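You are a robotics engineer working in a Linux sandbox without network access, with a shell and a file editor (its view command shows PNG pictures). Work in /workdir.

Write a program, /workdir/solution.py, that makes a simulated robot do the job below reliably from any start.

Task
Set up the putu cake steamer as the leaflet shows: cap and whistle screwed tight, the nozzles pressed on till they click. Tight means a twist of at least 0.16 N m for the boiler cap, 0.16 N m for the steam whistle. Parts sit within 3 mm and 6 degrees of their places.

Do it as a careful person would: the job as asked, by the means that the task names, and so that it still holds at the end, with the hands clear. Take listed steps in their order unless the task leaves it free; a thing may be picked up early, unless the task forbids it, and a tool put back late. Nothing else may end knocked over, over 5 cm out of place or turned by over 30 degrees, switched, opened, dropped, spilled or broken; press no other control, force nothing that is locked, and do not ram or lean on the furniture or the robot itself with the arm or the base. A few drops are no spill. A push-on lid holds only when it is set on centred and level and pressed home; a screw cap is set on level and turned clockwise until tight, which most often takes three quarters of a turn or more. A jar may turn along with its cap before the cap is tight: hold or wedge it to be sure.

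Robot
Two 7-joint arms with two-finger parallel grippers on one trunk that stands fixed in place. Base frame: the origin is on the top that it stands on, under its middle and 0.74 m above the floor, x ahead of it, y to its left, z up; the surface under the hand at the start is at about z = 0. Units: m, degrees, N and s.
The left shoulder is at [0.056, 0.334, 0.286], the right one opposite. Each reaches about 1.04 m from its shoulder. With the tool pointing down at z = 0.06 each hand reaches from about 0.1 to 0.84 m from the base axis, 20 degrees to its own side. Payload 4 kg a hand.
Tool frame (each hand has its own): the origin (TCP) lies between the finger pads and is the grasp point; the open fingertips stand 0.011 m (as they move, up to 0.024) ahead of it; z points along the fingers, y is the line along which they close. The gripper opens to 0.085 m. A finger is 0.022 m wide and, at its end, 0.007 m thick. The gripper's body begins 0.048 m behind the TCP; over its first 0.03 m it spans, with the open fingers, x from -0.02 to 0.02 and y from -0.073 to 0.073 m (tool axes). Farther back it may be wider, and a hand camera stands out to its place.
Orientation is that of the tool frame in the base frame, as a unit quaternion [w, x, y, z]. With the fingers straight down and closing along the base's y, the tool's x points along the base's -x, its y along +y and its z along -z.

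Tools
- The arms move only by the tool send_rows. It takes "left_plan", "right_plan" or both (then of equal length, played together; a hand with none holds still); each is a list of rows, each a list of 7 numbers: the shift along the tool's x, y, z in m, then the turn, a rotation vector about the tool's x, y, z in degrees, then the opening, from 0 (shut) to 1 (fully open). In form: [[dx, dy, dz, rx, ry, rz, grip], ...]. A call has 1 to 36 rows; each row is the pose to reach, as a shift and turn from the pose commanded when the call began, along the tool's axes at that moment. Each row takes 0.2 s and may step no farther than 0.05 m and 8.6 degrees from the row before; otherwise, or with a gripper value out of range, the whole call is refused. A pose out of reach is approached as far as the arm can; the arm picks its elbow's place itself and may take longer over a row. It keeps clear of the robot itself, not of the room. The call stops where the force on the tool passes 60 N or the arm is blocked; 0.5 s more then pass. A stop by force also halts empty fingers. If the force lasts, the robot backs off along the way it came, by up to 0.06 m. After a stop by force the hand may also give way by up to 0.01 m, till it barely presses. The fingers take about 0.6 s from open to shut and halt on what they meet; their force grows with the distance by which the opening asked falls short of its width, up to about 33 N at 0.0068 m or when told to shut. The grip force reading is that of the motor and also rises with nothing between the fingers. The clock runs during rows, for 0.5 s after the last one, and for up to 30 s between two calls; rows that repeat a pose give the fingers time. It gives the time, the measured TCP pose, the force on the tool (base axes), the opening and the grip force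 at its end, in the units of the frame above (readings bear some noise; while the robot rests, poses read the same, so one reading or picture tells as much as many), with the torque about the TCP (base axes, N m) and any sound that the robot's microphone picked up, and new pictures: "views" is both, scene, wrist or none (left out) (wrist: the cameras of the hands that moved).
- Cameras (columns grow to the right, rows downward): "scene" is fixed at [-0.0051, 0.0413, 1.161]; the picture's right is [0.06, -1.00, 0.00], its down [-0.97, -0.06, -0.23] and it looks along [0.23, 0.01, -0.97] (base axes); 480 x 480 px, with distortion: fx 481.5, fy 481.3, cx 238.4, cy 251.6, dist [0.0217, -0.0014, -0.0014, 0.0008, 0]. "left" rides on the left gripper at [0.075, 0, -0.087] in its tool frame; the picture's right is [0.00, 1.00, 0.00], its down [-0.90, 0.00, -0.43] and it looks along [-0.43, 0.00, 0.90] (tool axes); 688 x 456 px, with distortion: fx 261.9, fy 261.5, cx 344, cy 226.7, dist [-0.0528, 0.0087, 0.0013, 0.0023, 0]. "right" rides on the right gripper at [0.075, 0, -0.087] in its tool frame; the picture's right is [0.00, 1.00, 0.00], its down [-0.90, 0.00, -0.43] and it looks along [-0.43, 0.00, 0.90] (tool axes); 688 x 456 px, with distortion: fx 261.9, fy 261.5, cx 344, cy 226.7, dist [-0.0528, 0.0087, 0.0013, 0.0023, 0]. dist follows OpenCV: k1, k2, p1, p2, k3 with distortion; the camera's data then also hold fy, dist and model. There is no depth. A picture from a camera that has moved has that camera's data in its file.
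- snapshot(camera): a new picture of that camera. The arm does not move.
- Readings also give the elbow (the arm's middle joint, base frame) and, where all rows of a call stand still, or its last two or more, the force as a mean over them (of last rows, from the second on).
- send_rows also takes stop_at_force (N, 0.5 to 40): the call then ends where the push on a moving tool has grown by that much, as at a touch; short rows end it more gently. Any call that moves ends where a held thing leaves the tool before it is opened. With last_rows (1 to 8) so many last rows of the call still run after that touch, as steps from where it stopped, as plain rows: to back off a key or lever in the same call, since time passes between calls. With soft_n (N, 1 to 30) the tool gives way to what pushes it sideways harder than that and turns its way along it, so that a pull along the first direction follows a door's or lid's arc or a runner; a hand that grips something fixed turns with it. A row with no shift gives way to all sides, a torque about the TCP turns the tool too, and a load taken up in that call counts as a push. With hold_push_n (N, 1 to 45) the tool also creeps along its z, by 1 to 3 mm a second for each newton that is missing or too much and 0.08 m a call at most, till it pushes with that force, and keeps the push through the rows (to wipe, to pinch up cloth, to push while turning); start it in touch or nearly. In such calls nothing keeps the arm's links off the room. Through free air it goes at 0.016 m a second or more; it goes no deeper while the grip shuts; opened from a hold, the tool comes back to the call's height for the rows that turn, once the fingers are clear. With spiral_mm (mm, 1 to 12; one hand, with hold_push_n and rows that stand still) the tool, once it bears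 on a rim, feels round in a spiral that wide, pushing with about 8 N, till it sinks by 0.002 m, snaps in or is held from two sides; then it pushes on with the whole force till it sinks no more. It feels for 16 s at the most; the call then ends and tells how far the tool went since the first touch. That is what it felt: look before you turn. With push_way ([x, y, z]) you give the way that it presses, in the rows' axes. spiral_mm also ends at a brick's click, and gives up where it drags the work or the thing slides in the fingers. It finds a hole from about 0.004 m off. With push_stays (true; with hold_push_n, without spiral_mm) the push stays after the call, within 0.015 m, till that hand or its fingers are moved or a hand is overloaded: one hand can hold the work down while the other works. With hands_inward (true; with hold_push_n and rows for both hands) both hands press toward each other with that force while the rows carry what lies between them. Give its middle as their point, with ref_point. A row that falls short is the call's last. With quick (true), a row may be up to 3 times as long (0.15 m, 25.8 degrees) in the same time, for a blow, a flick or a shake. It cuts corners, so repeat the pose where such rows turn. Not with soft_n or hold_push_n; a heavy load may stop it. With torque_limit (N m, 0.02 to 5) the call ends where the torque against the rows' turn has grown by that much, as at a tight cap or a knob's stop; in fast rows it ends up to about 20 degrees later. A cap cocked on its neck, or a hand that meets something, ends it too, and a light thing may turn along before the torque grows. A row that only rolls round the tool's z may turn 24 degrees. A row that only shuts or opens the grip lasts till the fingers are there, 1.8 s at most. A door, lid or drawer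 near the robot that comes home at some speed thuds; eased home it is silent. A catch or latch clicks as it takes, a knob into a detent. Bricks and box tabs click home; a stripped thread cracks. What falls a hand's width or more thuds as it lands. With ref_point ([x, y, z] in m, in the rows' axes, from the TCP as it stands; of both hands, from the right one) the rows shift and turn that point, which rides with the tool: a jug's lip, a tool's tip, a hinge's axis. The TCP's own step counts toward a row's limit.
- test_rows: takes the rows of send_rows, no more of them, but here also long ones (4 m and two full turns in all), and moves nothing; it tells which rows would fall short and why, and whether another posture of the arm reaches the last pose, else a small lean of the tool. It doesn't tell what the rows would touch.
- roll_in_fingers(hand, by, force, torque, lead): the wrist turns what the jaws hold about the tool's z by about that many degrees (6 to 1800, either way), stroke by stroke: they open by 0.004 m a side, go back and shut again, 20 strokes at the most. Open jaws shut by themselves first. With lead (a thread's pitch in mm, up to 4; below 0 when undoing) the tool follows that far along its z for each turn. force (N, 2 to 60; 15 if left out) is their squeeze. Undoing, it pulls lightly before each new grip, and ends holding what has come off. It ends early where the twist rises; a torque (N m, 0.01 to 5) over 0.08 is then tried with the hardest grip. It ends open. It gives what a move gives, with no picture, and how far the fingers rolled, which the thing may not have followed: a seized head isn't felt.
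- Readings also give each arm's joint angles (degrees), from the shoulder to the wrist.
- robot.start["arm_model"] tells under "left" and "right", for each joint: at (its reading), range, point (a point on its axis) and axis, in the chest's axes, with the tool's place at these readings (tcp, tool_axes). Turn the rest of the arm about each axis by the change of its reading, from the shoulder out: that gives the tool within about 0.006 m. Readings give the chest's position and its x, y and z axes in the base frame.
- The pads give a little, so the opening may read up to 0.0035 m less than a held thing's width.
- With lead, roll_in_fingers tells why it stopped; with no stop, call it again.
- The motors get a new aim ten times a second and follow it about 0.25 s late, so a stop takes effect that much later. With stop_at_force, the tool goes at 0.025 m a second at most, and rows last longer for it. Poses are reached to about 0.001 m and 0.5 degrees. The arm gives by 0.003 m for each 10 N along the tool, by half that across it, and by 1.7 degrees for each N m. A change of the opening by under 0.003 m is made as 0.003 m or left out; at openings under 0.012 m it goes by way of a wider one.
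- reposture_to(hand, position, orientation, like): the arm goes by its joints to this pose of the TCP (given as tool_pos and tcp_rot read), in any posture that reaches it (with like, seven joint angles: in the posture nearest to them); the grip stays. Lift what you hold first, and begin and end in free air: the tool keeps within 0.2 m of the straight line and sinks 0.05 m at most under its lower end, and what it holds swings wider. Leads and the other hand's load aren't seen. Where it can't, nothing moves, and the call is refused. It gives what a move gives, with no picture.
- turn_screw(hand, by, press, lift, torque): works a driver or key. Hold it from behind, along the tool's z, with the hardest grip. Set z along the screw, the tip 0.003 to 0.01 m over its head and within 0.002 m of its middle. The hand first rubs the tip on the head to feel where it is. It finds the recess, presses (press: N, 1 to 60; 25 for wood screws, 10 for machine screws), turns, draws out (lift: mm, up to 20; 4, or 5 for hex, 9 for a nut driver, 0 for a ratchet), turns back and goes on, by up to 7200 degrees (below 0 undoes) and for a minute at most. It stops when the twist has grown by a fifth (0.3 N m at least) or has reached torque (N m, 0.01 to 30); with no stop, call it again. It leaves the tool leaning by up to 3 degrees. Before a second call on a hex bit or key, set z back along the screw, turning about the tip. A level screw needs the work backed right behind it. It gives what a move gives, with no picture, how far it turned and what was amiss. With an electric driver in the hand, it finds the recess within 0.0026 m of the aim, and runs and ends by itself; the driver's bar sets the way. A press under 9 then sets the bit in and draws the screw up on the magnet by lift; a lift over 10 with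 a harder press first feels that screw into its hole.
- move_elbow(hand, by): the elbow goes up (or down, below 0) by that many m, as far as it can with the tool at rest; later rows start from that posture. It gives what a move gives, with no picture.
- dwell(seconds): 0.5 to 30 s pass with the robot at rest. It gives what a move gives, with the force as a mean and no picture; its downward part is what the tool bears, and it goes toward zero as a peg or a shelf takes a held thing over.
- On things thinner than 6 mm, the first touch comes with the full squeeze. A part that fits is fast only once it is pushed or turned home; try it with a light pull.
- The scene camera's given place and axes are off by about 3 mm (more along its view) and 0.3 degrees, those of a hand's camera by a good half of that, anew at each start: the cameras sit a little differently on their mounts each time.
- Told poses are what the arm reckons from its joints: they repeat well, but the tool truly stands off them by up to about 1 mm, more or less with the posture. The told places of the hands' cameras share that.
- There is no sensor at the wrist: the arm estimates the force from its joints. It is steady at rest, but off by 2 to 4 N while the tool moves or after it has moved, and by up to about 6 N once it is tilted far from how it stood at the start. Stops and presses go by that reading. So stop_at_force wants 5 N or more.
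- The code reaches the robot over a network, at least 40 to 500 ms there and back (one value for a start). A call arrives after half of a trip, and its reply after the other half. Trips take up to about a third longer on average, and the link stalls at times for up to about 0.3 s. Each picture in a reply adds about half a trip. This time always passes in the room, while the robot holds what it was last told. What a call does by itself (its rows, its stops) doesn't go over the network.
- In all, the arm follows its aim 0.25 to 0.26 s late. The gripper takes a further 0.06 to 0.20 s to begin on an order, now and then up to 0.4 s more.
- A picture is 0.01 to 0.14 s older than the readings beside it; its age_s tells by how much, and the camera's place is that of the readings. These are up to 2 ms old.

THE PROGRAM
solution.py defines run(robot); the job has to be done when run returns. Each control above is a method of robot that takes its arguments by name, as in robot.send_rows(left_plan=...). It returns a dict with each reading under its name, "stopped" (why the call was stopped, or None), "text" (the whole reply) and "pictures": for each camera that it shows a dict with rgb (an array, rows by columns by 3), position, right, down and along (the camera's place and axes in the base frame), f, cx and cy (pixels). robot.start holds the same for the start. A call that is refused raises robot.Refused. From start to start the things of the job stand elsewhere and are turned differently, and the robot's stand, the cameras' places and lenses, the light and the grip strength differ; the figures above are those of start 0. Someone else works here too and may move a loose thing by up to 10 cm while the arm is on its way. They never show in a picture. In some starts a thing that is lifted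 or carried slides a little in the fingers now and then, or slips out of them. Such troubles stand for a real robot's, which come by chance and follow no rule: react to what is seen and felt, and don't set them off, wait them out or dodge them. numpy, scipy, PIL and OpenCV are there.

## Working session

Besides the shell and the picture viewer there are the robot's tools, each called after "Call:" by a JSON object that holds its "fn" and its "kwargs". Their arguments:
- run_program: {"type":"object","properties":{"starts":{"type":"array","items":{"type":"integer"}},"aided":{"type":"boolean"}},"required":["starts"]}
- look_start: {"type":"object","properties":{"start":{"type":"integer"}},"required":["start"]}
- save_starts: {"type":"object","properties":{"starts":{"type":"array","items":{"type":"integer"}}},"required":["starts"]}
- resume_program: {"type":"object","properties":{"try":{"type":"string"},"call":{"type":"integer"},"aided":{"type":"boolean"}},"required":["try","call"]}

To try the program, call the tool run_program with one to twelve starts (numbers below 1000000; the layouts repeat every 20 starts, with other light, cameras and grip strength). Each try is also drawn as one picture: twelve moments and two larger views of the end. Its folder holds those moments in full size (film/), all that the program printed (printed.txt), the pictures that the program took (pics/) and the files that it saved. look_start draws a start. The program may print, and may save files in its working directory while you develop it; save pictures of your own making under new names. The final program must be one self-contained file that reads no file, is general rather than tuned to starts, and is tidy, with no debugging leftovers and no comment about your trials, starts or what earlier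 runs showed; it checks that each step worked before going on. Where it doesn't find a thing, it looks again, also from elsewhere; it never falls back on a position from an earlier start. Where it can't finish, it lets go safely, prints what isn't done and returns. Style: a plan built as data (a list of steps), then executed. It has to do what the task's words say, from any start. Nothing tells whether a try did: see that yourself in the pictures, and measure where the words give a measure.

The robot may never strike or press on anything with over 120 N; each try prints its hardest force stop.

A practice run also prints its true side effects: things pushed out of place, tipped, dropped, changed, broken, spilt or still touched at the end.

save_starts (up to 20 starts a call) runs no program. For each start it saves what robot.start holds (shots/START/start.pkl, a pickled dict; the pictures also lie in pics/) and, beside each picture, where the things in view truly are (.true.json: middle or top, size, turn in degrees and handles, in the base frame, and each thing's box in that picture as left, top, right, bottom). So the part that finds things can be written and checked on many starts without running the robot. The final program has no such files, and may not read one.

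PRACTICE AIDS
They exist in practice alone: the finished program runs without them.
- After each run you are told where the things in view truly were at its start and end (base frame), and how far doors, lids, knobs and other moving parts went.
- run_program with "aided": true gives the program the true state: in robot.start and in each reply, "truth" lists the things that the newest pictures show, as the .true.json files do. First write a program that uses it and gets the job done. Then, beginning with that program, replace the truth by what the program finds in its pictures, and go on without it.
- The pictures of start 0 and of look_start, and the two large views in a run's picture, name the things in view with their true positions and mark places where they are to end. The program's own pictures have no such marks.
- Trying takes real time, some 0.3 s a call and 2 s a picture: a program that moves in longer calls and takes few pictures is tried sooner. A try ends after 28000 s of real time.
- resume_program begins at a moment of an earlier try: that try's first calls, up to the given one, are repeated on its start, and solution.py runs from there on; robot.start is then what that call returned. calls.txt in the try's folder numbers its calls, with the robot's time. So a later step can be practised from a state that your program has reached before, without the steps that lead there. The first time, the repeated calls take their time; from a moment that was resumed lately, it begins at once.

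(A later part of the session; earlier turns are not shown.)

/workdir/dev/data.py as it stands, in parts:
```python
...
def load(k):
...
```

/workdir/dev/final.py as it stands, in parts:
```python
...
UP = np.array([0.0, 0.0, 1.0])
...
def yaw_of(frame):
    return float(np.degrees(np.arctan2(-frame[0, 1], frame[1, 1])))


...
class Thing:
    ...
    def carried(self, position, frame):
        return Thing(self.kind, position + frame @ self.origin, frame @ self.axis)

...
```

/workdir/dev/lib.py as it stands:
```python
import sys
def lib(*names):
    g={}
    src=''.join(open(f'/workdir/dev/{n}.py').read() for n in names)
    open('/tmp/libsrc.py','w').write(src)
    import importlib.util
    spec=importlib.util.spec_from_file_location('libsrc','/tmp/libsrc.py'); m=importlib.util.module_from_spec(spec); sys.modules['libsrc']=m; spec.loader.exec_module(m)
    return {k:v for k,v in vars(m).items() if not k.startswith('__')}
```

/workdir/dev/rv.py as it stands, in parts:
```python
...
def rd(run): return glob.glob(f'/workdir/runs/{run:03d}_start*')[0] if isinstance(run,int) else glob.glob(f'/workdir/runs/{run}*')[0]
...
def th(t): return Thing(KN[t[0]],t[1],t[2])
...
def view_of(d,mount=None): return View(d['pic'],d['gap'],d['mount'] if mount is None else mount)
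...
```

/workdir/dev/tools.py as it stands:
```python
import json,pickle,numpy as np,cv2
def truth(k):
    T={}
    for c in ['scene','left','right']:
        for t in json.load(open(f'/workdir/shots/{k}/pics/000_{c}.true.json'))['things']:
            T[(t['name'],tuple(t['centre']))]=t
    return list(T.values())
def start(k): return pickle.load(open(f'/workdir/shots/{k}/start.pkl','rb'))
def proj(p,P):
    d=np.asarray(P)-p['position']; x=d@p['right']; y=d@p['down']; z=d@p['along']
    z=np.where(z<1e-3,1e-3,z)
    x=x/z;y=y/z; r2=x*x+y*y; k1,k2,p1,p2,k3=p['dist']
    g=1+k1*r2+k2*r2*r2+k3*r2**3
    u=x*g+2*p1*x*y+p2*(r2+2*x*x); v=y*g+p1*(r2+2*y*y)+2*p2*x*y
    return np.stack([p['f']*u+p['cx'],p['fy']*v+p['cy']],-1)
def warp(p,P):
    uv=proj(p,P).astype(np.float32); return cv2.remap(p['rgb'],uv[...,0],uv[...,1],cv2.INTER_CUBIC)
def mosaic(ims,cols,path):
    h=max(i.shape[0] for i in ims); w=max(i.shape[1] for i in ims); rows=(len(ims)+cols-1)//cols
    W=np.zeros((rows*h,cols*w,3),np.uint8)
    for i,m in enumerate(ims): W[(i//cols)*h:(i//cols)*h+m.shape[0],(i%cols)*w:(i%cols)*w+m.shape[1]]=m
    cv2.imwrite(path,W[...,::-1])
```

Call:
{"fn": "run_program", "kwargs": {"starts": [2,3,4,5,6,7], "aided": true}}

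```text
start 2: the program ran to its end; ended at 778 s after 339 calls; force stops 0; side effects: none; picture: runs/022_start2/film.png
truly, at the start (base frame, m): steamer boiler middle [0.372, -0.012, 0.068], turned -89.0 degrees; sieve disc middle [0.223, -0.264, 0.01], turned -19.0 degrees; green bamboo tube middle [0.329, -0.358, 0.042], turned -4.0 degrees; sieve disc middle [0.111, -0.236, 0.006], turned 78.0 degrees; yellow bamboo tube middle [0.261, -0.361, 0.042], turned -10.0 degrees; sieve disc middle [0.273, -0.274, 0.01], turned 15.0 degrees; green bamboo tube middle [0.41, -0.406, 0.042], turned -25.0 degrees; sieve disc middle [0.346, -0.241, 0.01], turned 102.0 degrees; yellow bamboo tube middle [0.32, -0.446, 0.042], turned 84.0 degrees; boiler cap middle [0.324, 0.403, 0.012], turned 79.0 degrees; steam whistle middle [0.408, 0.369, 0.016], turned 118.0 degrees; steam nozzle middle [0.24, 0.39, 0.022], turned 180.0 degrees; steam nozzle middle [0.41, 0.265, 0.022], turned 32.0 degrees; steam nozzle middle [0.239, 0.294, 0.022], turned -62.0 degrees; steam nozzle middle [0.323, 0.168, 0.022], turned 73.0 degrees; steamer leaflet middle [0.588, 0.261, 0.133], turned -89.0 degrees
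truly, at the end (base frame, m): steamer boiler middle [0.373, -0.012, 0.068], turned -89.0 degrees; sieve disc middle [0.332, -0.043, 0.142], turned 56.0 degrees; green bamboo tube middle [0.33, 0.082, 0.174], turned 11.0 degrees; sieve disc middle [0.332, -0.105, 0.142], turned 107.0 degrees; yellow bamboo tube middle [0.331, 0.019, 0.174], turned 79.0 degrees; sieve disc middle [0.331, 0.019, 0.142], turned 90.0 degrees; green bamboo tube middle [0.332, -0.043, 0.174], turned 65.0 degrees; sieve disc middle [0.33, 0.082, 0.142], turned 118.0 degrees; yellow bamboo tube middle [0.333, -0.105, 0.174], turned 174.0 degrees; boiler cap middle [0.417, 0.064, 0.131], turned 67.0 degrees; steam whistle middle [0.418, -0.086, 0.154], turned 89.0 degrees; steam nozzle middle [0.332, -0.105, 0.133], turned -152.0 degrees; steam nozzle middle [0.33, 0.019, 0.133], turned -23.0 degrees; steam nozzle middle [0.331, -0.043, 0.133], turned -93.0 degrees; steam nozzle middle [0.329, 0.081, 0.133], turned 43.0 degrees; black tray middle [0.315, -0.32, 0.007], turned -90.0 degrees
the fingers missed the steam nozzle; trying again
The steamer is set up.

start 3: the program ran to its end; ended at 810 s after 305 calls; force stops 0; side effects: none; picture: runs/022_start3/film.png
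truly, at the start (base frame, m): steamer boiler middle [0.339, -0.012, 0.068], turned -95.0 degrees; sieve disc middle [0.254, -0.263, 0.01], turned 117.0 degrees; green bamboo tube middle [0.401, -0.204, 0.042], turned -21.0 degrees; yellow bamboo tube middle [0.379, -0.358, 0.042], turned -39.0 degrees; sieve disc middle [0.286, -0.336, 0.01], turned 50.0 degrees; green bamboo tube middle [0.4, -0.287, 0.042], turned 180.0 degrees; sieve disc middle [0.313, -0.437, 0.01], turned 154.0 degrees; yellow bamboo tube middle [0.318, -0.245, 0.042], turned 129.0 degrees; boiler cap middle [0.409, 0.431, 0.012], turned -137.0 degrees; steam whistle middle [0.401, 0.179, 0.016], turned -164.0 degrees; steam nozzle middle [0.236, 0.4, 0.022], turned -178.0 degrees; steam nozzle middle [0.309, 0.303, 0.022], turned 158.0 degrees; steam nozzle middle [0.241, 0.266, 0.022], turned -178.0 degrees; steam nozzle middle [0.406, 0.297, 0.022], turned -53.0 degrees; steamer leaflet middle [0.62, 0.243, 0.133], turned -90.0 degrees; white tray middle [0.314, 0.302, 0.007], turned -88.0 degrees
truly, at the end (base frame, m): steamer boiler middle [0.339, -0.011, 0.068], turned -95.0 degrees; sieve disc middle [0.304, 0.085, 0.142], turned 72.0 degrees; green bamboo tube middle [0.401, -0.204, 0.042], turned -21.0 degrees; sieve disc middle [0.294, -0.039, 0.142], turned 73.0 degrees; yellow bamboo tube middle [0.379, -0.358, 0.042], turned -39.0 degrees; sieve disc middle [0.299, 0.023, 0.142], turned 35.0 degrees; green bamboo tube middle [0.4, -0.287, 0.042], turned 180.0 degrees; sieve disc middle [0.313, -0.437, 0.01], turned 154.0 degrees; yellow bamboo tube middle [0.318, -0.245, 0.042], turned 129.0 degrees; boiler cap middle [0.39, 0.06, 0.131], turned 137.0 degrees; steam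 whistle middle [0.378, -0.09, 0.154], turned -75.0 degrees; steam nozzle middle [0.289, -0.101, 0.133], turned -179.0 degrees; steam nozzle middle [0.3, 0.023, 0.133], turned 81.0 degrees; steam nozzle middle [0.304, 0.085, 0.133], turned -164.0 degrees; steam nozzle middle [0.295, -0.039, 0.133], turned -148.0 degrees; white tray middle [0.311, 0.32, 0.007], turned -89.0 degrees
the steam whistle slipped out of the fingers; looking for it
the steam nozzle on the stub 3 did not go home; trying again
the steam nozzle on the stub 3 did not go home; trying again
the steam nozzle on the stub 3 did not go home; trying again
the right arm has no clear way; trying again
the right arm has no clear way; trying again
the right arm has no clear way; trying again
the right arm has no clear way; trying again
the right arm has no clear way; trying again
the right arm has no clear way; trying again
the right arm has no clear way; trying again
the right arm has no clear way; trying again
Giving up: the sieve disc on the stub 4 failed 8 times.
Not done: sieve disc on the stub 4; green tube on the stub 1; green tube on the stub 3; yellow tube on the stub 2; yellow tube on the stub 4

start 4: the program ran to its end; ended at 800 s after 325 calls; force stops 0; side effects: none; picture: runs/022_start4/film.png
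truly, at the start (base frame, m): steamer boiler middle [0.327, -0.017, 0.068], turned 172.0 degrees; sieve disc middle [0.222, -0.348, 0.01], turned -179.0 degrees; green bamboo tube middle [0.323, -0.263, 0.042], turned -52.0 degrees; sieve disc middle [0.244, -0.269, 0.01], turned 33.0 degrees; yellow bamboo tube middle [0.353, -0.407, 0.042], turned -116.0 degrees; sieve disc middle [0.079, -0.246, 0.006], turned -102.0 degrees; green bamboo tube middle [0.401, -0.266, 0.042], turned 96.0 degrees; sieve disc middle [0.292, -0.381, 0.01], turned 91.0 degrees; yellow bamboo tube middle [0.427, -0.4, 0.042], turned -25.0 degrees; boiler cap middle [0.339, 0.348, 0.012], turned -19.0 degrees; steam whistle middle [0.419, 0.319, 0.016], turned 110.0 degrees; steam nozzle middle [0.239, 0.339, 0.022], turned 147.0 degrees; steam nozzle middle [0.383, 0.484, 0.018], turned 168.0 degrees; steam nozzle middle [0.24, 0.256, 0.022], turned 180.0 degrees; steam nozzle middle [0.381, 0.165, 0.022], turned 147.0 degrees; steamer leaflet middle [0.599, 0.31, 0.133], turned -88.0 degrees
truly, at the end (base frame, m): steamer boiler middle [0.327, -0.017, 0.068], turned 172.0 degrees; sieve disc middle [0.303, 0.029, 0.142], turned 152.0 degrees; green bamboo tube middle [0.304, 0.029, 0.174], turned -48.0 degrees; sieve disc middle [0.424, 0.011, 0.142], turned -13.0 degrees; yellow bamboo tube middle [0.241, 0.037, 0.174], turned -26.0 degrees; sieve disc middle [0.364, 0.019, 0.142], turned 153.0 degrees; green bamboo tube middle [0.425, 0.012, 0.174], turned 117.0 degrees; sieve disc middle [0.241, 0.037, 0.142], turned 76.0 degrees; yellow bamboo tube middle [0.364, 0.019, 0.174], turned 4.0 degrees; boiler cap middle [0.395, -0.072, 0.131], turned -26.0 degrees; steam whistle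 middle [0.246, -0.051, 0.154], turned 30.0 degrees; steam nozzle middle [0.302, 0.029, 0.133], turned 162.0 degrees; steam nozzle middle [0.24, 0.037, 0.133], turned 33.0 degrees; steam nozzle middle [0.363, 0.02, 0.133], turned -150.0 degrees; steam nozzle middle [0.425, 0.012, 0.133], turned -168.0 degrees; black tray middle [0.319, -0.315, 0.007], turned -88.0 degrees
The steamer is set up.

start 5: the program ran to its end; ended at 420 s after 156 calls; force stops 0; side effects: putu whistle is still touched; picture: runs/022_start5/film.png
truly, at the start (base frame, m): steamer boiler middle [0.264, 0.088, 0.068], turned -180.0 degrees; sieve disc middle [0.132, -0.126, 0.006], turned 101.0 degrees; green bamboo tube middle [0.339, -0.18, 0.042], turned 154.0 degrees; sieve disc middle [0.129, -0.221, 0.006], turned 125.0 degrees; yellow bamboo tube middle [0.413, -0.095, 0.042], turned 9.0 degrees; sieve disc middle [0.24, -0.253, 0.01], turned -180.0 degrees; green bamboo tube middle [0.413, -0.172, 0.042], turned -25.0 degrees; sieve disc middle [0.279, -0.32, 0.01], turned 131.0 degrees; yellow bamboo tube middle [0.42, -0.305, 0.042], turned -114.0 degrees; boiler cap middle [0.426, 0.432, 0.012], turned 58.0 degrees; steam whistle middle [0.364, 0.507, 0.019], turned -92.0 degrees; steam nozzle middle [0.244, 0.464, 0.022], turned -66.0 degrees; steam nozzle middle [0.359, 0.274, 0.022], turned -2.0 degrees; steam nozzle middle [0.227, 0.25, 0.023], turned -92.0 degrees; steam nozzle middle [0.332, 0.351, 0.022], turned -150.0 degrees; steamer leaflet middle [0.583, 0.376, 0.133], turned -91.0 degrees
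truly, at the end (base frame, m): steamer boiler middle [0.264, 0.088, 0.068], turned -180.0 degrees; sieve disc middle [0.132, -0.126, 0.006], turned 101.0 degrees; green bamboo tube middle [0.339, -0.18, 0.042], turned 154.0 degrees; sieve disc middle [0.129, -0.221, 0.006], turned 125.0 degrees; yellow bamboo tube middle [0.413, -0.095, 0.042], turned 9.0 degrees; sieve disc middle [0.24, -0.253, 0.01], turned -180.0 degrees; green bamboo tube middle [0.413, -0.172, 0.042], turned -25.0 degrees; sieve disc middle [0.279, -0.32, 0.01], turned 131.0 degrees; yellow bamboo tube middle [0.42, -0.305, 0.042], turned -114.0 degrees; boiler cap middle [0.34, 0.043, 0.131], turned -61.0 degrees; steam whistle middle [0.215, 0.327, 0.369], turned 108.0 degrees; steam nozzle middle [0.244, 0.464, 0.022], turned -66.0 degrees; steam nozzle middle [0.359, 0.274, 0.022], turned -2.0 degrees; steam nozzle middle [0.227, 0.25, 0.023], turned -92.0 degrees; steam nozzle middle [0.332, 0.351, 0.022], turned -150.0 degrees; white tray middle [0.32, 0.396, 0.007], turned -92.0 degrees
the boiler was not where it had been; trying again
the boiler was not where it had been; trying again
the boiler was not where it had been; trying again
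the boiler was not where it had been; trying again
the boiler was not where it had been; trying again
the boiler was not where it had been; trying again
the boiler was not where it had been; trying again
the boiler was not where it had been; trying again
Giving up: the steam whistle on the stud failed 8 times.
Not done: steam whistle on the stud; steam nozzle on the stub 1; steam nozzle on the stub 2; steam nozzle on the stub 3; steam nozzle on the stub 4; sieve disc on the stub 1; sieve disc on the stub 2; sieve disc on the stub 3; sieve disc on the stub 4; green tube on the stub 1; green tube on the stub 3; yellow tube on the stub 2; yellow tube on the stub 4

start 6: the program ran to its end; ended at 798 s after 332 calls; force stops 0; side effects: none; picture: runs/022_start6/film.png
truly, at the start (base frame, m): steamer boiler middle [0.362, -0.049, 0.068], turned 179.0 degrees; sieve disc middle [0.19, -0.221, 0.01], turned 180.0 degrees; green bamboo tube middle [0.374, -0.307, 0.042], turned 49.0 degrees; sieve disc middle [0.055, -0.227, 0.006], turned 44.0 degrees; yellow bamboo tube middle [0.35, -0.42, 0.042], turned -180.0 degrees; sieve disc middle [0.189, -0.294, 0.01], turned 128.0 degrees; green bamboo tube middle [0.362, -0.235, 0.042], turned -53.0 degrees; sieve disc middle [0.272, -0.274, 0.01], turned -121.0 degrees; yellow bamboo tube middle [0.24, -0.412, 0.042], turned -120.0 degrees; boiler cap middle [0.288, 0.494, 0.008], turned -46.0 degrees; steam whistle middle [0.317, 0.234, 0.016], turned 36.0 degrees; steam nozzle middle [0.19, 0.39, 0.022], turned 180.0 degrees; steam nozzle middle [0.344, 0.159, 0.022], turned -27.0 degrees; steam nozzle middle [0.19, 0.256, 0.022], turned 180.0 degrees; steam nozzle middle [0.304, 0.319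, 0.022], turned -75.0 degrees; steamer leaflet middle [0.554, 0.295, 0.133], turned -87.0 degrees
truly, at the end (base frame, m): steamer boiler middle [0.362, -0.05, 0.068], turned 179.0 degrees; green bamboo tube middle [0.333, -0.006, 0.174], turned 94.0 degrees; sieve disc middle [0.27, -0.006, 0.142], turned -30.0 degrees; yellow bamboo tube middle [0.395, -0.007, 0.174], turned -135.0 degrees; sieve disc middle [0.332, -0.007, 0.142], turned 83.0 degrees; green bamboo tube middle [0.457, -0.008, 0.174], turned -68.0 degrees; sieve disc middle [0.456, -0.009, 0.142], turned -166.0 degrees; yellow bamboo tube middle [0.272, -0.005, 0.174], turned -90.0 degrees; boiler cap middle [0.437, -0.096, 0.131], turned -164.0 degrees; steam whistle middle [0.287, -0.094, 0.154], turned 67.0 degrees; steam nozzle middle [0.27, -0.006, 0.133], turned 165.0 degrees; steam nozzle middle [0.456, -0.009, 0.133], turned -72.0 degrees; steam nozzle middle [0.394, -0.008, 0.133], turned -135.0 degrees; steam nozzle middle [0.332, -0.007, 0.133], turned -75.0 degrees; black tray middle [0.265, -0.32, 0.007], turned -90.0 degrees; white tray middle [0.265, 0.29, 0.007], turned -90.0 degrees
The steamer is set up.

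start 7: the program ran to its end; ended at 553 s after 198 calls; force stops 0; side effects: none; picture: runs/022_start7/film.png
truly, at the start (base frame, m): steamer boiler middle [0.258, 0.014, 0.068], turned -178.0 degrees; sieve disc middle [0.19, -0.171, 0.01], turned 180.0 degrees; green bamboo tube middle [0.297, -0.217, 0.042], turned 21.0 degrees; sieve disc middle [0.172, -0.239, 0.01], turned -92.0 degrees; yellow bamboo tube middle [0.286, -0.292, 0.042], turned 99.0 degrees; sieve disc middle [0.064, -0.225, 0.006], turned -146.0 degrees; green bamboo tube middle [0.376, -0.159, 0.042], turned -71.0 degrees; sieve disc middle [0.284, -0.357, 0.01], turned -107.0 degrees; yellow bamboo tube middle [0.194, -0.379, 0.042], turned -119.0 degrees; boiler cap middle [0.33, 0.47, 0.012], turned -16.0 degrees; steam whistle middle [0.252, 0.482, 0.016], turned 170.0 degrees; steam nozzle middle [0.193, 0.221, 0.022], turned 9.0 degrees; steam nozzle middle [0.359, 0.241, 0.022], turned 15.0 degrees; steam nozzle middle [0.189, 0.446, 0.022], turned 164.0 degrees; steam nozzle middle [0.251, 0.313, 0.022], turned 146.0 degrees; steamer leaflet middle [0.557, 0.307, 0.133], turned -87.0 degrees
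truly, at the end (base frame, m): steamer boiler middle [0.257, 0.013, 0.068], turned -178.0 degrees; sieve disc middle [0.19, -0.171, 0.01], turned 180.0 degrees; green bamboo tube middle [0.297, -0.217, 0.042], turned 21.0 degrees; sieve disc middle [0.172, -0.239, 0.01], turned -92.0 degrees; yellow bamboo tube middle [0.286, -0.292, 0.042], turned 99.0 degrees; sieve disc middle [0.064, -0.225, 0.006], turned -146.0 degrees; green bamboo tube middle [0.376, -0.159, 0.042], turned -71.0 degrees; sieve disc middle [0.284, -0.357, 0.01], turned -107.0 degrees; yellow bamboo tube middle [0.194, -0.379, 0.042], turned -119.0 degrees; boiler cap middle [0.334, -0.029, 0.131], turned -134.0 degrees; steam whistle middle [0.184, -0.034, 0.154], turned -12.0 degrees; steam nozzle middle [0.287, 0.056, 0.133], turned 40.0 degrees; steam nozzle middle [0.349, 0.058, 0.133], turned 0.0 degrees; steam nozzle middle [0.163, 0.537, 0.016], turned -115.0 degrees; steam nozzle middle [0.225, 0.054, 0.133], turned 146.0 degrees; white tray middle [0.269, 0.355, 0.007], turned -89.0 degrees
the steam nozzle slipped out of the fingers; looking for it
no hand can take the steam nozzle; trying again
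no hand can take the steam nozzle; trying again
no hand can take the steam nozzle; trying again
no hand can take the steam nozzle; trying again
no hand can take the steam nozzle; trying again
no hand can take the steam nozzle; trying again
no hand can take the steam nozzle; trying again
Giving up: the steam nozzle on the stub 4 failed 8 times.
Not done: steam nozzle on the stub 4; sieve disc on the stub 1; sieve disc on the stub 2; sieve disc on the stub 3; sieve disc on the stub 4; green tube on the stub 1; green tube on the stub 3; yellow tube on the stub 2; yellow tube on the stub 4
```

```bash
cd /workdir/runs/022_start3; grep -vE "examine|  boiler|#[0-9]+ boiler" log.txt | cut -c1-250 > /tmp/l3.txt; grep -n -E "FAIL|DONE" /tmp/l3.txt | cut -c1-120 | head -30; echo; n=$(grep -n "slipped" /tmp/l3.txt | head -1 | cut -d: -f1); sed -n "$((n-10)),$((n+14))p" /tmp/l3.txt
```

```text
66: 218.0 #55 DONE boiler cap on the neck
85: 251.0 #70 FAIL take the steam whistle slipped out of the fingers
160: 447.7 #129 DONE steam whistle on the stud
189: 480.9 #148 DONE steam nozzle on the stub 1
217: 511.4 #166 DONE steam nozzle on the stub 2
244: 546.2 #184 FAIL put the steam nozzle on the stub 3 did not go home
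256: 556.8 #190 FAIL put the steam nozzle on the stub 3 did not go home
268: 572.8 #196 FAIL put the steam nozzle on the stub 3 did not go home
283: 583.6 #204 DONE steam nozzle on the stub 3
312: 618.6 #223 DONE steam nozzle on the stub 4
342: 655.8 #243 DONE sieve disc on the stub 1
371: 689.5 #262 DONE sieve disc on the stub 2
399: 719.6 #280 DONE sieve disc on the stub 3
424: 771.7 #301 FAIL take the right arm has no clear way
426: 771.7 #301 FAIL take the right arm has no clear way
428: 771.7 #301 FAIL take the right arm has no clear way
430: 771.7 #301 FAIL take the right arm has no clear way
432: 771.7 #301 FAIL take the right arm has no clear way
434: 771.7 #301 FAIL take the right arm has no clear way
436: 771.7 #301 FAIL take the right arm has no clear way
438: 771.7 #301 FAIL take the right arm has no clear way
439: 771.7 #301 FAIL fit the sieve disc on the stub 4 failed 8 times

 235.0 #62     repo r  [0.4374, -0.1369, 0.3567] F [-0.6, 0.2, 0.0] g 0.0329 q [29, 20, -2, 74, 6, 92, 131] 
 237.6 #63     repo r  [0.2162, -0.3286, 0.3888] F [1.3, 0.3, -0.1] g 0.0329 q [-1, -22, 0, 108, 0, 94, 132] 
 241.3 #64     repo l  [0.3716, 0.234, 0.1287] F [0.5, -0.1, 0.3] g 0.0329 q [30, 18, -12, 133, 51, 36, 54] 
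 241.3 #65 look 13 left
 241.3 #65 way left cost 5.7 yaw 40 lean -24 [0.3748, 0.2349, 0.0338]  steam whistle o=[403.2, 258.9, 20.0] a=[-0.758, -0.641, -0.122] TRUE err=[1.7, 0.5, -0.3] tilt=97 yaw=-42.0 cpu 0.8
 243.4 #66     send l  [0.3749, 0.2349, 0.1287] F [2.0, 0.6, 0.3] g 0.0329 q [30, 18, -11, 133, 51, 36, 55] 
 248.1 #67     send l {'stop_at_force': 8} [0.3744, 0.2352, 0.0337] F [2.2, 0.5, 0.9] g 0.0329 q [40, 35, 2, 138, 86, 22, 16] 
 249.3 #68     send l  [0.3744, 0.2352, 0.0339] F [2.2, 0.4, 1.3] g 0.0156 q [40, 35, 2, 138, 86, 22, 16] 
 249.3 #69 look 14 left
 251.0 #70     send l  [0.3745, 0.2352, 0.0528] F [2.6, -0.5, -1.0] g 0.0 q [39, 32, 0, 138, 77, 24, 26] {'stopped': '6 (left hand): the held thing left the tool', '6 (left hand)': 'the held thing left the tool'}
 251.0 #70 FAIL take the steam whistle slipped out of the fingers
 252.0 #71     send l  [0.3747, 0.2351, 0.0528] F [2.5, -0.6, -0.9] g 0.0329 q [39, 32, 0, 138, 77, 24, 26] 
 253.6 #72     send l  [0.3746, 0.2352, 0.1526] F [2.1, 0.8, -2.3] g 0.0329 q [27, 15, -14, 131, 46, 40, 62] 
 254.8 #73     send l  [0.3745, 0.2351, 0.1524] F [2.1, 0.8, -2.2] g 0.0852 q [27, 15, -14, 131, 46, 40, 62] 
 258.0 #74     repo l  [0.3528, 0.2674, 0.2636] F [0.6, 0.2, -3.6] g 0.0852 q [10, -4, 1, 119, -3, 57, 22] 
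 258.0 #75 look 15 left
 258.0 #75 way left cost 6.2 yaw 41 lean -24 [0.3772, 0.2368, 0.0337]  steam whistle o=[405.6, 261.1, 19.4] a=[-0.755, -0.647, -0.107] TRUE err=[0.1, 0.5, 0.7] tilt=97 yaw=-40.0 cpu 0.7
 261.4 #76     send l  [0.3525, 0.2675, 0.2633] F [0.3, 0.1, -3.8] g 0.0331 q [10, -4, 1, 119, -3, 57, 22] 
 264.8 #77     repo l  [0.3769, 0.2367, 0.1285] F [1.2, 0.6, -2.0] g 0.0331 q [30, 19, -11, 132, 50, 36, 56] 
 264.8 #78 look 16 left
 264.8 #78 way left cost 5.6 yaw 41 lean -24 [0.3775, 0.2365, 0.0338]  steam whistle o=[405.8, 260.8, 20.0] a=[-0.753, -0.646, -0.122] TRUE err=[0.4, 0.2, 0.7] tilt=97 yaw=-40.0 cpu 0.7
 266.8 #79     send l  [0.3771, 0.2367, 0.1286] F [1.7, 0.7, -2.0] g 0.0331 q [30, 19, -11, 132, 50, 36, 56] 
 271.5 #80     send l {'stop_at_force': 8} [0.3769, 0.2362, 0.0335] F [2.1, 1.1, -0.4] g 0.0331 q [41, 36, 4, 137, 84, 22, 19] 
 272.7 #81     send l  [0.377, 0.2362, 0.0336] F [2.2, 0.9, -0.2] g 0.0156 q [41, 35, 4, 137, 84, 22, 19] 
 272.7 #82 look 17 left
```

```bash
cd /workdir/runs; for k in 2 3 4 5 6 7; do echo == $k; grep -E " (dead|held) " 022_start$k/log.txt | sed -E 's/o=\[[^]]*\] a=\[[^]]*\] //; s/cpu.*//; s/ yaw=[-0-9.]*//; s/TRUE //' | paste - - | awk '{$1="";print}' | cut -c1-170; done
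```

```text
== 2
 #22 dead boiler cap tilt 0 err=[-0.2, -0.8, -0.0] tilt=0 yaw 60 53.8 #22 held boiler cap err=[-0.2, -0.8, -0.1] tilt=0
 #66 dead steam whistle tilt 0 err=[-0.2, 0.7, 1.3] tilt=0 yaw 101 224.3 #66 held steam whistle err=[-0.2, 1.0, 0.7] tilt=0
 #117 dead steam nozzle tilt 0 err=[0.4, 0.0, -0.7] tilt=0 yaw -135 401.4 #117 held steam nozzle err=[0.5, 0.0, -0.9] tilt=0
 #120 send l {'hold_push_n': 35, 'spiral_mm': 4} [0.3281, 0.0793, 0.1384] F [1.5, 0.7, 1.2] g 0.0468 q [33, 23, 1, 115, -18, 46, -64] {'stopped': '3 (left hand): it sank 
 #146 held steam nozzle err=[0.6, -1.1, 0.1] tilt=0 459.9 #149 send l {'hold_push_n': 35, 'spiral_mm': 4} [0.3312, 0.0174, 0.1367] F [1.0, 0.5, 1.2] g 0.046 q [48, 26, -2
 #165 dead steam nozzle tilt 0 err=[1.3, -2.0, -0.6] tilt=1 yaw 120 483.9 #165 held steam nozzle err=[1.1, -1.8, -1.1] tilt=1
 #168 send l {'hold_push_n': 35, 'spiral_mm': 4} [0.3328, -0.0459, 0.1389] F [0.9, -0.7, 0.9] g 0.046 q [54, 52, -2, 64, 4, 94, 3] {'stopped': '3 (left hand): it sank and
 #183 held steam nozzle err=[0.1, -0.4, -1.7] tilt=0 525.6 #186 send l {'hold_push_n': 35, 'spiral_mm': 4} [0.3305, -0.1074, 0.1385] F [1.7, 0.4, 1.2] g 0.046 q [51, 34, 
 #202 dead sieve disc tilt 0 err=[1.7, -1.2, 1.0] tilt=0 yaw -45 553.4 #202 held sieve disc err=[1.0, -0.5, -0.4] tilt=0
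 #221 dead sieve disc tilt 0 err=[-0.2, 1.6, 0.6] tilt=0 yaw -75 585.4 #221 held sieve disc err=[-0.2, 1.4, 1.0] tilt=0
 #240 dead sieve disc tilt 0 err=[-0.2, 2.0, 0.4] tilt=0 yaw -90 615.2 #240 held sieve disc err=[-0.3, 1.8, 0.8] tilt=0
 #259 dead sieve disc tilt 0 err=[0.0, 0.8, 0.5] tilt=0 yaw -90 645.6 #259 held sieve disc err=[0.1, 0.7, 0.8] tilt=0
 #277 dead green tube tilt 0 err=[0.5, 1.1, 1.0] tilt=0 yaw -135 676.1 #277 held green tube err=[0.3, 0.7, 1.4] tilt=0
 #296 dead green tube tilt 0 err=[0.3, 1.2, 0.2] tilt=0 yaw -75 706.3 #296 held green tube err=[0.4, 0.9, 0.5] tilt=0
 #314 dead yellow tube tilt 0 err=[0.4, 0.8, 0.2] tilt=0 yaw -90 736.4 #314 held yellow tube err=[0.2, 0.6, 0.5] tilt=0
 #332 dead yellow tube tilt 0 err=[0.3, 0.3, -0.0] tilt=0 yaw -90 767.0 #332 held yellow tube err=[0.3, 0.2, 0.0] tilt=0
== 3
 #22 dead boiler cap tilt 0 err=[0.9, -1.1, 2.6] tilt=9 yaw 90 62.1 #22 held boiler cap err=[0.9, -1.5, 2.0] tilt=9
 #70 send l [0.3745, 0.2352, 0.0528] F [2.6, -0.5, -1.0] g 0.0 q [39, 32, 0, 138, 77, 24, 26] {'stopped': '6 (left hand): the held thing left the tool', '6 (left hand)': 
 #91 held steam whistle err=[1.5, 1.5, 0.5] tilt=0 301.9 #97 send l {'hold_push_n': 8, 'spiral_mm': 4} [0.3839, -0.0725, 0.162] F [0.0, 0.5, -2.0] g 0.0156 q [4, 51, -19,
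 #142 dead steam nozzle tilt 0 err=[2.3, 0.9, -0.1] tilt=0 yaw -165 470.4 #142 held steam nozzle err=[2.1, 0.8, -0.2] tilt=0
 #145 send l {'hold_push_n': 35, 'spiral_mm': 4} [0.307, 0.0854, 0.1394] F [1.2, 0.4, 0.9] g 0.0468 q [27, 33, -1, 104, -20, 67, -31] {'stopped': '3 (left hand): it sank 
 #160 held steam nozzle err=[1.4, -1.0, -0.8] tilt=1 508.7 #163 send l {'hold_push_n': 35, 'spiral_mm': 4} [0.2995, 0.0236, 0.1388] F [-1.0, 0.5, 0.7] g 0.0468 q [42, 34,
 #179 dead steam nozzle tilt 0 err=[1.1, -2.2, 4.1] tilt=2 yaw 90 533.4 #179 held steam nozzle err=[1.3, -1.0, -1.2] tilt=2
 #183 send l {'hold_push_n': 35, 'spiral_mm': 4} [0.2925, -0.0289, 0.1404] F [0.3, 2.4, 0.3] g 0.0456 q [42, 19, -10, 126, -26, 15, 50] {'stopped': '3 (left hand): it san
 #186 held steam nozzle err=[1.4, 0.4, -6.6] tilt=19 555.1 #189 send l {'hold_push_n': 35, 'spiral_mm': 4} [0.2948, -0.0328, 0.1392] F [-0.9, -0.4, 0.5] g 0.0456 q [50, 2
 #192 dead steam nozzle tilt 0 err=[0.9, 0.7, -6.6] tilt=8 yaw 89 557.9 #192 held steam nozzle err=[0.9, 0.5, -6.7] tilt=8
 #195 send l {'hold_push_n': 35, 'spiral_mm': 4} [0.2951, -0.0337, 0.1387] F [1.8, -0.2, -0.2] g 0.0456 q [51, 24, -2, 112, -9, 36, 46] {'stopped': '3 (left hand): it san
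 #198 held steam nozzle err=[0.7, 0.0, -7.4] tilt=6 581.1 #201 send l {'hold_push_n': 35, 'spiral_mm': 4} [0.2951, -0.0343, 0.1385] F [2.7, 0.2, 0.4] g 0.0456 q [49, 24, 
 #217 dead steam nozzle tilt 0 err=[1.5, 1.0, -0.5] tilt=0 yaw -135 607.7 #217 held steam nozzle err=[1.3, 0.8, -0.7] tilt=0
 #220 send l {'hold_push_n': 35, 'spiral_mm': 4} [0.2892, -0.1016, 0.1389] F [0.4, 0.3, 0.2] g 0.0468 q [53, 33, -1, 96, -17, 50, -87] {'stopped': '3 (left hand): it sank
 #237 held sieve disc err=[-1.6, 0.7, 1.5] tilt=0 681.3 #256 dead sieve disc tilt 0 err=[-0.6, -0.4, 0.4] tilt=0 yaw -60
 #256 held sieve disc err=[-1.0, 0.2, -0.4] tilt=0 710.9 #274 dead sieve disc tilt 0 err=[-0.9, 0.5, 0.5] tilt=1 yaw -15
 #274 held sieve disc err=[-0.1, 0.3, 0.4] tilt=1
== 4
 #23 dead boiler cap tilt 0 err=[1.3, 3.0, 3.7] tilt=4 yaw 60 55.9 #23 held boiler cap err=[-0.4, 0.4, -0.5] tilt=4
 #69 dead steam whistle tilt 0 err=[-0.2, 1.2, -0.9] tilt=1 yaw 20 239.6 #69 held steam whistle err=[-0.4, 1.1, -0.6] tilt=1
 #117 dead steam nozzle tilt 0 err=[0.2, 0.5, 5.7] tilt=0 yaw 45 414.9 #117 held steam nozzle err=[0.9, 1.0, -2.7] tilt=0
 #120 send l {'hold_push_n': 35, 'spiral_mm': 4} [0.4254, 0.0127, 0.1532] F [1.1, 1.9, -0.5] g 0.0459 q [38, 33, -2, 92, -3, 56, 97] {'stopped': '3 (left hand): it sank a
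 #135 held steam nozzle err=[0.1, 0.9, -1.3] tilt=0 457.9 #138 send l {'hold_push_n': 35, 'spiral_mm': 4} [0.3607, 0.0204, 0.1469] F [1.7, 0.9, -0.3] g 0.0465 q [39, 34, 
 #153 dead steam nozzle tilt 0 err=[0.7, 0.4, -0.7] tilt=1 yaw -165 482.3 #153 held steam nozzle err=[0.8, 0.4, -1.0] tilt=1
 #156 send l {'hold_push_n': 35, 'spiral_mm': 4} [0.304, 0.0296, 0.1465] F [3.9, 0.4, -0.5] g 0.0459 q [32, 35, -2, 98, -22, 69, -37] {'stopped': '3 (left hand): it sank 
 #170 held steam nozzle err=[0.3, 0.0, -0.6] tilt=0 522.7 #173 send l {'hold_push_n': 35, 'spiral_mm': 4} [0.2426, 0.0364, 0.1462] F [2.5, 2.1, 0.6] g 0.0468 q [55, 14, -
 #189 dead sieve disc tilt 0 err=[-0.5, 0.0, 0.8] tilt=0 yaw -30 554.1 #189 held sieve disc err=[0.1, -0.3, 1.8] tilt=0
 #208 dead sieve disc tilt 0 err=[-1.1, -0.3, 1.6] tilt=0 yaw -30 589.2 #208 held sieve disc err=[-0.5, -0.7, -4.2] tilt=0
 #226 dead sieve disc tilt 0 err=[1.2, -1.6, 0.8] tilt=0 yaw -30 622.7 #226 held sieve disc err=[1.3, -1.8, -0.7] tilt=0
 #244 dead sieve disc tilt 0 err=[-0.2, -0.2, 0.7] tilt=0 yaw -45 654.6 #244 held sieve disc err=[0.0, -0.5, 1.1] tilt=0
 #263 dead green tube tilt 0 err=[-0.3, -1.6, 0.8] tilt=0 yaw -135 689.0 #263 held green tube err=[0.1, -1.5, 0.1] tilt=0
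 #282 dead green tube tilt 0 err=[-1.2, -1.6, 0.5] tilt=0 yaw -150 721.6 #282 held green tube err=[-0.6, -1.5, -1.1] tilt=0
 #299 dead yellow tube tilt 0 err=[-0.4, -0.9, 1.0] tilt=0 yaw -165 752.1 #299 held yellow tube err=[-0.2, -0.6, 0.6] tilt=0
 #318 dead yellow tube tilt 0 err=[0.3, -0.4, 0.5] tilt=0 yaw 180 786.3 #318 held yellow tube err=[0.3, -0.3, 0.4] tilt=0
== 5
 #25 dead boiler cap tilt 0 err=[0.4, 0.1, 0.0] tilt=0 yaw -120 64.5 #25 held boiler cap err=[0.4, 0.1, 0.1] tilt=0
 #70 dead steam whistle tilt 0 err=[0.7, 1.8, 1.8] tilt=5 yaw 49 245.6 #70 held steam whistle err=[0.9, 2.1, 1.5] tilt=5
 #81 dead steam whistle tilt 0 err=[1.3, 2.2, 1.6] tilt=5 yaw 49 267.8 #81 held steam whistle err=[1.4, 2.3, 1.5] tilt=5
 #92 dead steam whistle tilt 0 err=[1.9, 2.3, 1.5] tilt=5 yaw 48 290.1 #92 held steam whistle err=[2.0, 2.3, 1.5] tilt=5
 #103 dead steam whistle tilt 0 err=[1.6, 2.5, 1.9] tilt=5 yaw 49 312.3 #103 held steam whistle err=[1.7, 2.6, 1.8] tilt=5
 #114 dead steam whistle tilt 0 err=[1.4, 1.7, 1.0] tilt=5 yaw 49 334.8 #114 held steam whistle err=[1.4, 1.8, 1.4] tilt=5
 #125 dead steam whistle tilt 0 err=[1.7, 2.5, 1.7] tilt=5 yaw 48 357.3 #125 held steam whistle err=[1.8, 2.5, 1.7] tilt=5
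 #136 dead steam whistle tilt 0 err=[2.0, 2.4, 1.5] tilt=5 yaw 49 379.8 #136 held steam whistle err=[2.1, 2.5, 1.5] tilt=5
 #147 dead steam whistle tilt 0 err=[0.8, 2.3, 3.3] tilt=8 yaw 49 402.3 #147 held steam whistle err=[1.2, 2.7, 2.1] tilt=8
== 6
 #23 dead boiler cap tilt 0 err=[-0.9, -0.8, -0.5] tilt=0 yaw 15 57.3 #23 held boiler cap err=[-0.7, -0.7, -0.0] tilt=0
 #72 dead steam whistle tilt 0 err=[0.0, -0.2, 2.1] tilt=0 yaw 66 244.6 #72 held steam whistle err=[0.2, 0.4, 1.2] tilt=0
 #122 dead steam nozzle tilt 0 err=[-0.0, -1.1, -0.2] tilt=0 yaw 135 426.4 #122 held steam nozzle err=[-0.1, -1.2, -0.7] tilt=0
 #125 send l {'hold_push_n': 35, 'spiral_mm': 4} [0.4563, -0.01, 0.1469] F [0.3, -0.2, 1.1] g 0.0468 q [40, 37, -2, 85, 1, 58, 3] {'stopped': '3 (left hand): it sank and 
 #140 held steam nozzle err=[1.2, -0.8, -1.4] tilt=0 465.0 #143 send l {'hold_push_n': 35, 'spiral_mm': 4} [0.3964, -0.0078, 0.1482] F [1.9, -2.4, 1.8] g 0.0464 q [31, 45
 #157 dead steam nozzle tilt 0 err=[0.9, -0.9, -0.6] tilt=0 yaw -180 488.3 #157 held steam nozzle err=[0.9, -0.7, -0.7] tilt=0
 #160 send l {'hold_push_n': 35, 'spiral_mm': 4} [0.3307, -0.0076, 0.148] F [-0.1, -2.1, 1.3] g 0.0464 q [44, 33, 0, 94, -11, 64, -38] {'stopped': '3 (left hand): it sank
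 #175 held steam nozzle err=[0.9, -0.6, -1.4] tilt=1 527.5 #178 send l {'hold_push_n': 35, 'spiral_mm': 4} [0.2723, -0.0061, 0.1481] F [2.0, -2.4, 1.5] g 0.0464 q [39, 34
 #194 dead sieve disc tilt 0 err=[2.3, -2.1, 0.6] tilt=0 yaw -60 555.7 #194 held sieve disc err=[1.5, -0.9, -1.6] tilt=0
 #213 dead sieve disc tilt 0 err=[1.5, 0.0, 1.1] tilt=0 yaw 165 590.5 #213 held sieve disc err=[1.4, 0.1, 1.3] tilt=0
 #232 dead sieve disc tilt 0 err=[1.9, -0.1, 0.4] tilt=0 yaw 165 622.2 #232 held sieve disc err=[1.8, -0.0, 0.9] tilt=0
 #251 dead sieve disc tilt 0 err=[1.7, 0.7, 0.9] tilt=0 yaw -15 660.3 #251 held sieve disc err=[0.9, 1.0, 1.5] tilt=0
 #270 dead green tube tilt 0 err=[0.7, 0.6, -0.1] tilt=0 yaw -90 692.5 #270 held green tube err=[0.8, 0.6, -0.2] tilt=0
 #288 dead green tube tilt 0 err=[0.8, 1.3, 0.6] tilt=0 yaw -105 722.7 #288 held green tube err=[0.8, 0.9, 1.1] tilt=0
 #306 dead yellow tube tilt 0 err=[0.9, 0.1, 0.2] tilt=0 yaw -180 752.8 #306 held yellow tube err=[0.8, 0.2, 0.3] tilt=0
 #324 dead yellow tube tilt 0 err=[0.7, 0.7, 0.3] tilt=0 yaw 180 784.8 #324 held yellow tube err=[0.7, 0.8, 0.3] tilt=0
== 7
 #22 dead boiler cap tilt 0 err=[-0.0, -0.4, -0.5] tilt=0 yaw 0 55.7 #22 held boiler cap err=[0.1, -0.3, -0.1] tilt=0
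 #66 dead steam whistle tilt 97 err=[-0.7, 0.1, 0.2] tilt=97 yaw 173 216.6 #66 held steam whistle err=[-0.6, 0.0, 0.0] tilt=97
 #86 dead steam whistle tilt 0 err=[1.1, -0.6, 1.8] tilt=0 yaw -37 251.0 #86 held steam whistle err=[1.5, -1.0, 1.6] tilt=0
 #92 send r {'hold_push_n': 8, 'spiral_mm': 4} [0.198, -0.0441, 0.1594] F [-0.4, -0.7, 2.0] g 0.016 q [-14, 65, -44, 115, -27, 60, 141] {'stopped': '3 (right hand): it sa
 #139 held steam nozzle err=[-0.7, -0.2, -1.0] tilt=0 450.2 #142 send l {'hold_push_n': 35, 'spiral_mm': 4} [0.3471, 0.0567, 0.1387] F [0.1, -0.4, 1.9] g 0.0468 q [33, 26
 #158 dead steam nozzle tilt 0 err=[0.5, 0.6, -0.6] tilt=0 yaw -165 474.1 #158 held steam nozzle err=[0.4, 0.4, -1.0] tilt=0
 #161 send l {'hold_push_n': 35, 'spiral_mm': 4} [0.2883, 0.0566, 0.1397] F [-1.1, 0.5, 2.3] g 0.0468 q [31, 33, -2, 104, -22, 65, -34] {'stopped': '3 (left hand): it san
 #176 held steam nozzle err=[-0.2, 0.6, -0.6] tilt=0 519.6 #179 send l {'hold_push_n': 35, 'spiral_mm': 4} [0.2225, 0.0544, 0.1391] F [-0.3, 0.8, 1.4] g 0.0461 q [48, 21,
 #191 send l [0.1907, 0.4472, 0.1277] F [0.1, 0.0, -1.3] g 0.0183 q [-17, 23, 25, 128, -4, 58, 16] {'stopped': '4 (left hand): the held thing left the tool', '4 (left han
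```

```bash
cd /workdir/dev && export OMP_NUM_THREADS=1 && cat > slides.py <<'E'
"""True pose of held parts in the tool frame, at the grip picture and at later pictures."""
from rv import *
import sys,os
def rows(run):
    ref=None
    for f in sorted(glob.glob(rd(run)+'/v*.pkl')):
        d=pickle.load(open(f,'rb'))
        if not d['held']: ref=None; continue
        v=view_of(d); held=th(d['held']); w=held.carried(v.tcp,v.tool); name=held.kind.name
        T=[t for t in d['truth'] or [] if name.split()[0 if 'tube' in name else -1] in t['name']]
        t=min(T,key=lambda t:np.linalg.norm(t['centre']-w.middle)) if T else None
        n=int(f[-7:-4])
        if t is None or np.linalg.norm(t['centre']-w.middle)>0.03: t=None
        true=t and (np.array(t['centre'])-v.tcp)@v.tool
        if ref is None: ref=(n,true,held,t and t['tilt']); continue
        yield ref,n,true,t,v,held,w
if __name__=='__main__':
  for run in sys.argv[1:]:
    for ref,n,true,t,v,held,w in rows(run):
        if t is None or ref[1] is None: continue
        s=(true-ref[1])*1000
        if np.linalg.norm(s)>2.2 or abs(t['tilt']-round(ref[2].carried(v.tcp,v.tool).tilt))>2:
            print(run,ref[0],n,held.kind.name,'slide',s.round(1),'down in tool',(-UP@v.tool).round(2),'tilt',ref[3],t['tilt'],'yaw',t['yaw'],'toolyaw',round(yaw_of(v.tool)),'gap',v.gap)
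E
python slides.py 022_start{2,3,4,5,6,7}
```

```text
022_start3 7 8 boiler cap slide [ 0.5 -0.9  3. ] down in tool [-0. -0.  1.] tilt 0 9 yaw 135.0 toolyaw 90 gap 0.0427
022_start3 32 33 steam nozzle slide [-0.2  0.2  4.7] down in tool [-0. -0.  1.] tilt 0 2 yaw -146.0 toolyaw 90 gap 0.0461
022_start3 32 34 steam nozzle slide [  5.3   0.2 -10.7] down in tool [-0.35  0.    0.94] tilt 0 19 yaw -134.0 toolyaw 104 gap 0.0456
022_start3 32 35 steam nozzle slide [  5.   -0.3 -10.8] down in tool [-0.2   0.    0.98] tilt 0 8 yaw -147.0 toolyaw 89 gap 0.0456
022_start3 32 36 steam nozzle slide [  4.8  -0.5 -11.4] down in tool [-0.2   0.    0.98] tilt 0 6 yaw -148.0 toolyaw 88 gap 0.0456
022_start4 7 8 boiler cap slide [1.7 0.6 4.4] down in tool [-0.2  -0.    0.98] tilt 0 4 yaw -43.0 toolyaw 60 gap 0.0423
022_start4 20 21 steam nozzle slide [1.2 0.8 6.1] down in tool [0. 0. 1.] tilt 1 0 yaw -168.0 toolyaw 45 gap 0.0459
022_start5 13 14 steam whistle slide [ 0.8 -0.9  0.6] down in tool [-0.97 -0.    0.24] tilt 97 5 yaw 56.0 toolyaw 49 gap 0.0157
022_start5 13 15 steam whistle slide [ 1.7 -0.7  1.3] down in tool [-0.97 -0.    0.24] tilt 97 5 yaw 56.0 toolyaw 49 gap 0.0157
022_start5 13 16 steam whistle slide [ 1.2 -0.8  0.8] down in tool [-0.97 -0.    0.24] tilt 97 5 yaw 56.0 toolyaw 49 gap 0.0157
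022_start5 18 19 steam whistle slide [-0.1  0.3 -0.4] down in tool [-0.97  0.    0.24] tilt 5 5 yaw 56.0 toolyaw 49 gap 0.0157
022_start5 18 20 steam whistle slide [ 0.5  0.1 -0.7] down in tool [-0.97  0.    0.24] tilt 5 5 yaw 56.0 toolyaw 49 gap 0.0157
022_start5 22 23 steam whistle slide [ 0.6 -0.4 -0.1] down in tool [-0.97 -0.    0.24] tilt 5 5 yaw 56.0 toolyaw 49 gap 0.0157
022_start5 22 24 steam whistle slide [ 0.6 -0.9 -0.7] down in tool [-0.97 -0.    0.24] tilt 5 5 yaw 56.0 toolyaw 48 gap 0.0157
022_start5 26 27 steam whistle slide [-0.   0.4 -0.7] down in tool [-0.97  0.    0.24] tilt 5 5 yaw 56.0 toolyaw 49 gap 0.0157
022_start5 26 28 steam whistle slide [ 0.6 -0.4 -0.4] down in tool [-0.97  0.    0.24] tilt 5 5 yaw 56.0 toolyaw 49 gap 0.0157
022_start5 30 31 steam whistle slide [-0.2 -0.6 -0.1] down in tool [-0.97  0.    0.24] tilt 5 5 yaw 56.0 toolyaw 49 gap 0.0157
022_start5 30 32 steam whistle slide [-0.4 -0.2  0.8] down in tool [-0.97  0.    0.24] tilt 5 5 yaw 56.0 toolyaw 48 gap 0.0157
022_start5 34 35 steam whistle slide [ 0.3 -0.5 -0.2] down in tool [-0.97 -0.    0.24] tilt 5 5 yaw 55.0 toolyaw 48 gap 0.0157
022_start5 34 36 steam whistle slide [ 0.5  0.1 -0.7] down in tool [-0.97 -0.    0.24] tilt 5 5 yaw 55.0 toolyaw 48 gap 0.0157
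022_start5 38 39 steam whistle slide [-0.1 -0.4 -1. ] down in tool [-0.97 -0.    0.24] tilt 5 5 yaw 56.0 toolyaw 49 gap 0.0157
022_start5 38 40 steam whistle slide [-0.   0.2 -0.5] down in tool [-0.97 -0.    0.24] tilt 5 5 yaw 56.0 toolyaw 49 gap 0.0157
022_start5 42 43 steam whistle slide [0.2 0.9 0.3] down in tool [-0.97 -0.    0.24] tilt 8 8 yaw 58.0 toolyaw 49 gap 0.0157
022_start5 42 44 steam whistle slide [-0.2  0.4  0.1] down in tool [-0.97 -0.    0.24] tilt 8 8 yaw 58.0 toolyaw 49 gap 0.0157
022_start6 48 49 sieve disc slide [-1.2 -1.9  0.2] down in tool [-0.71  0.    0.71] tilt 0 0 yaw -30.0 toolyaw -15 gap 0.0292
```

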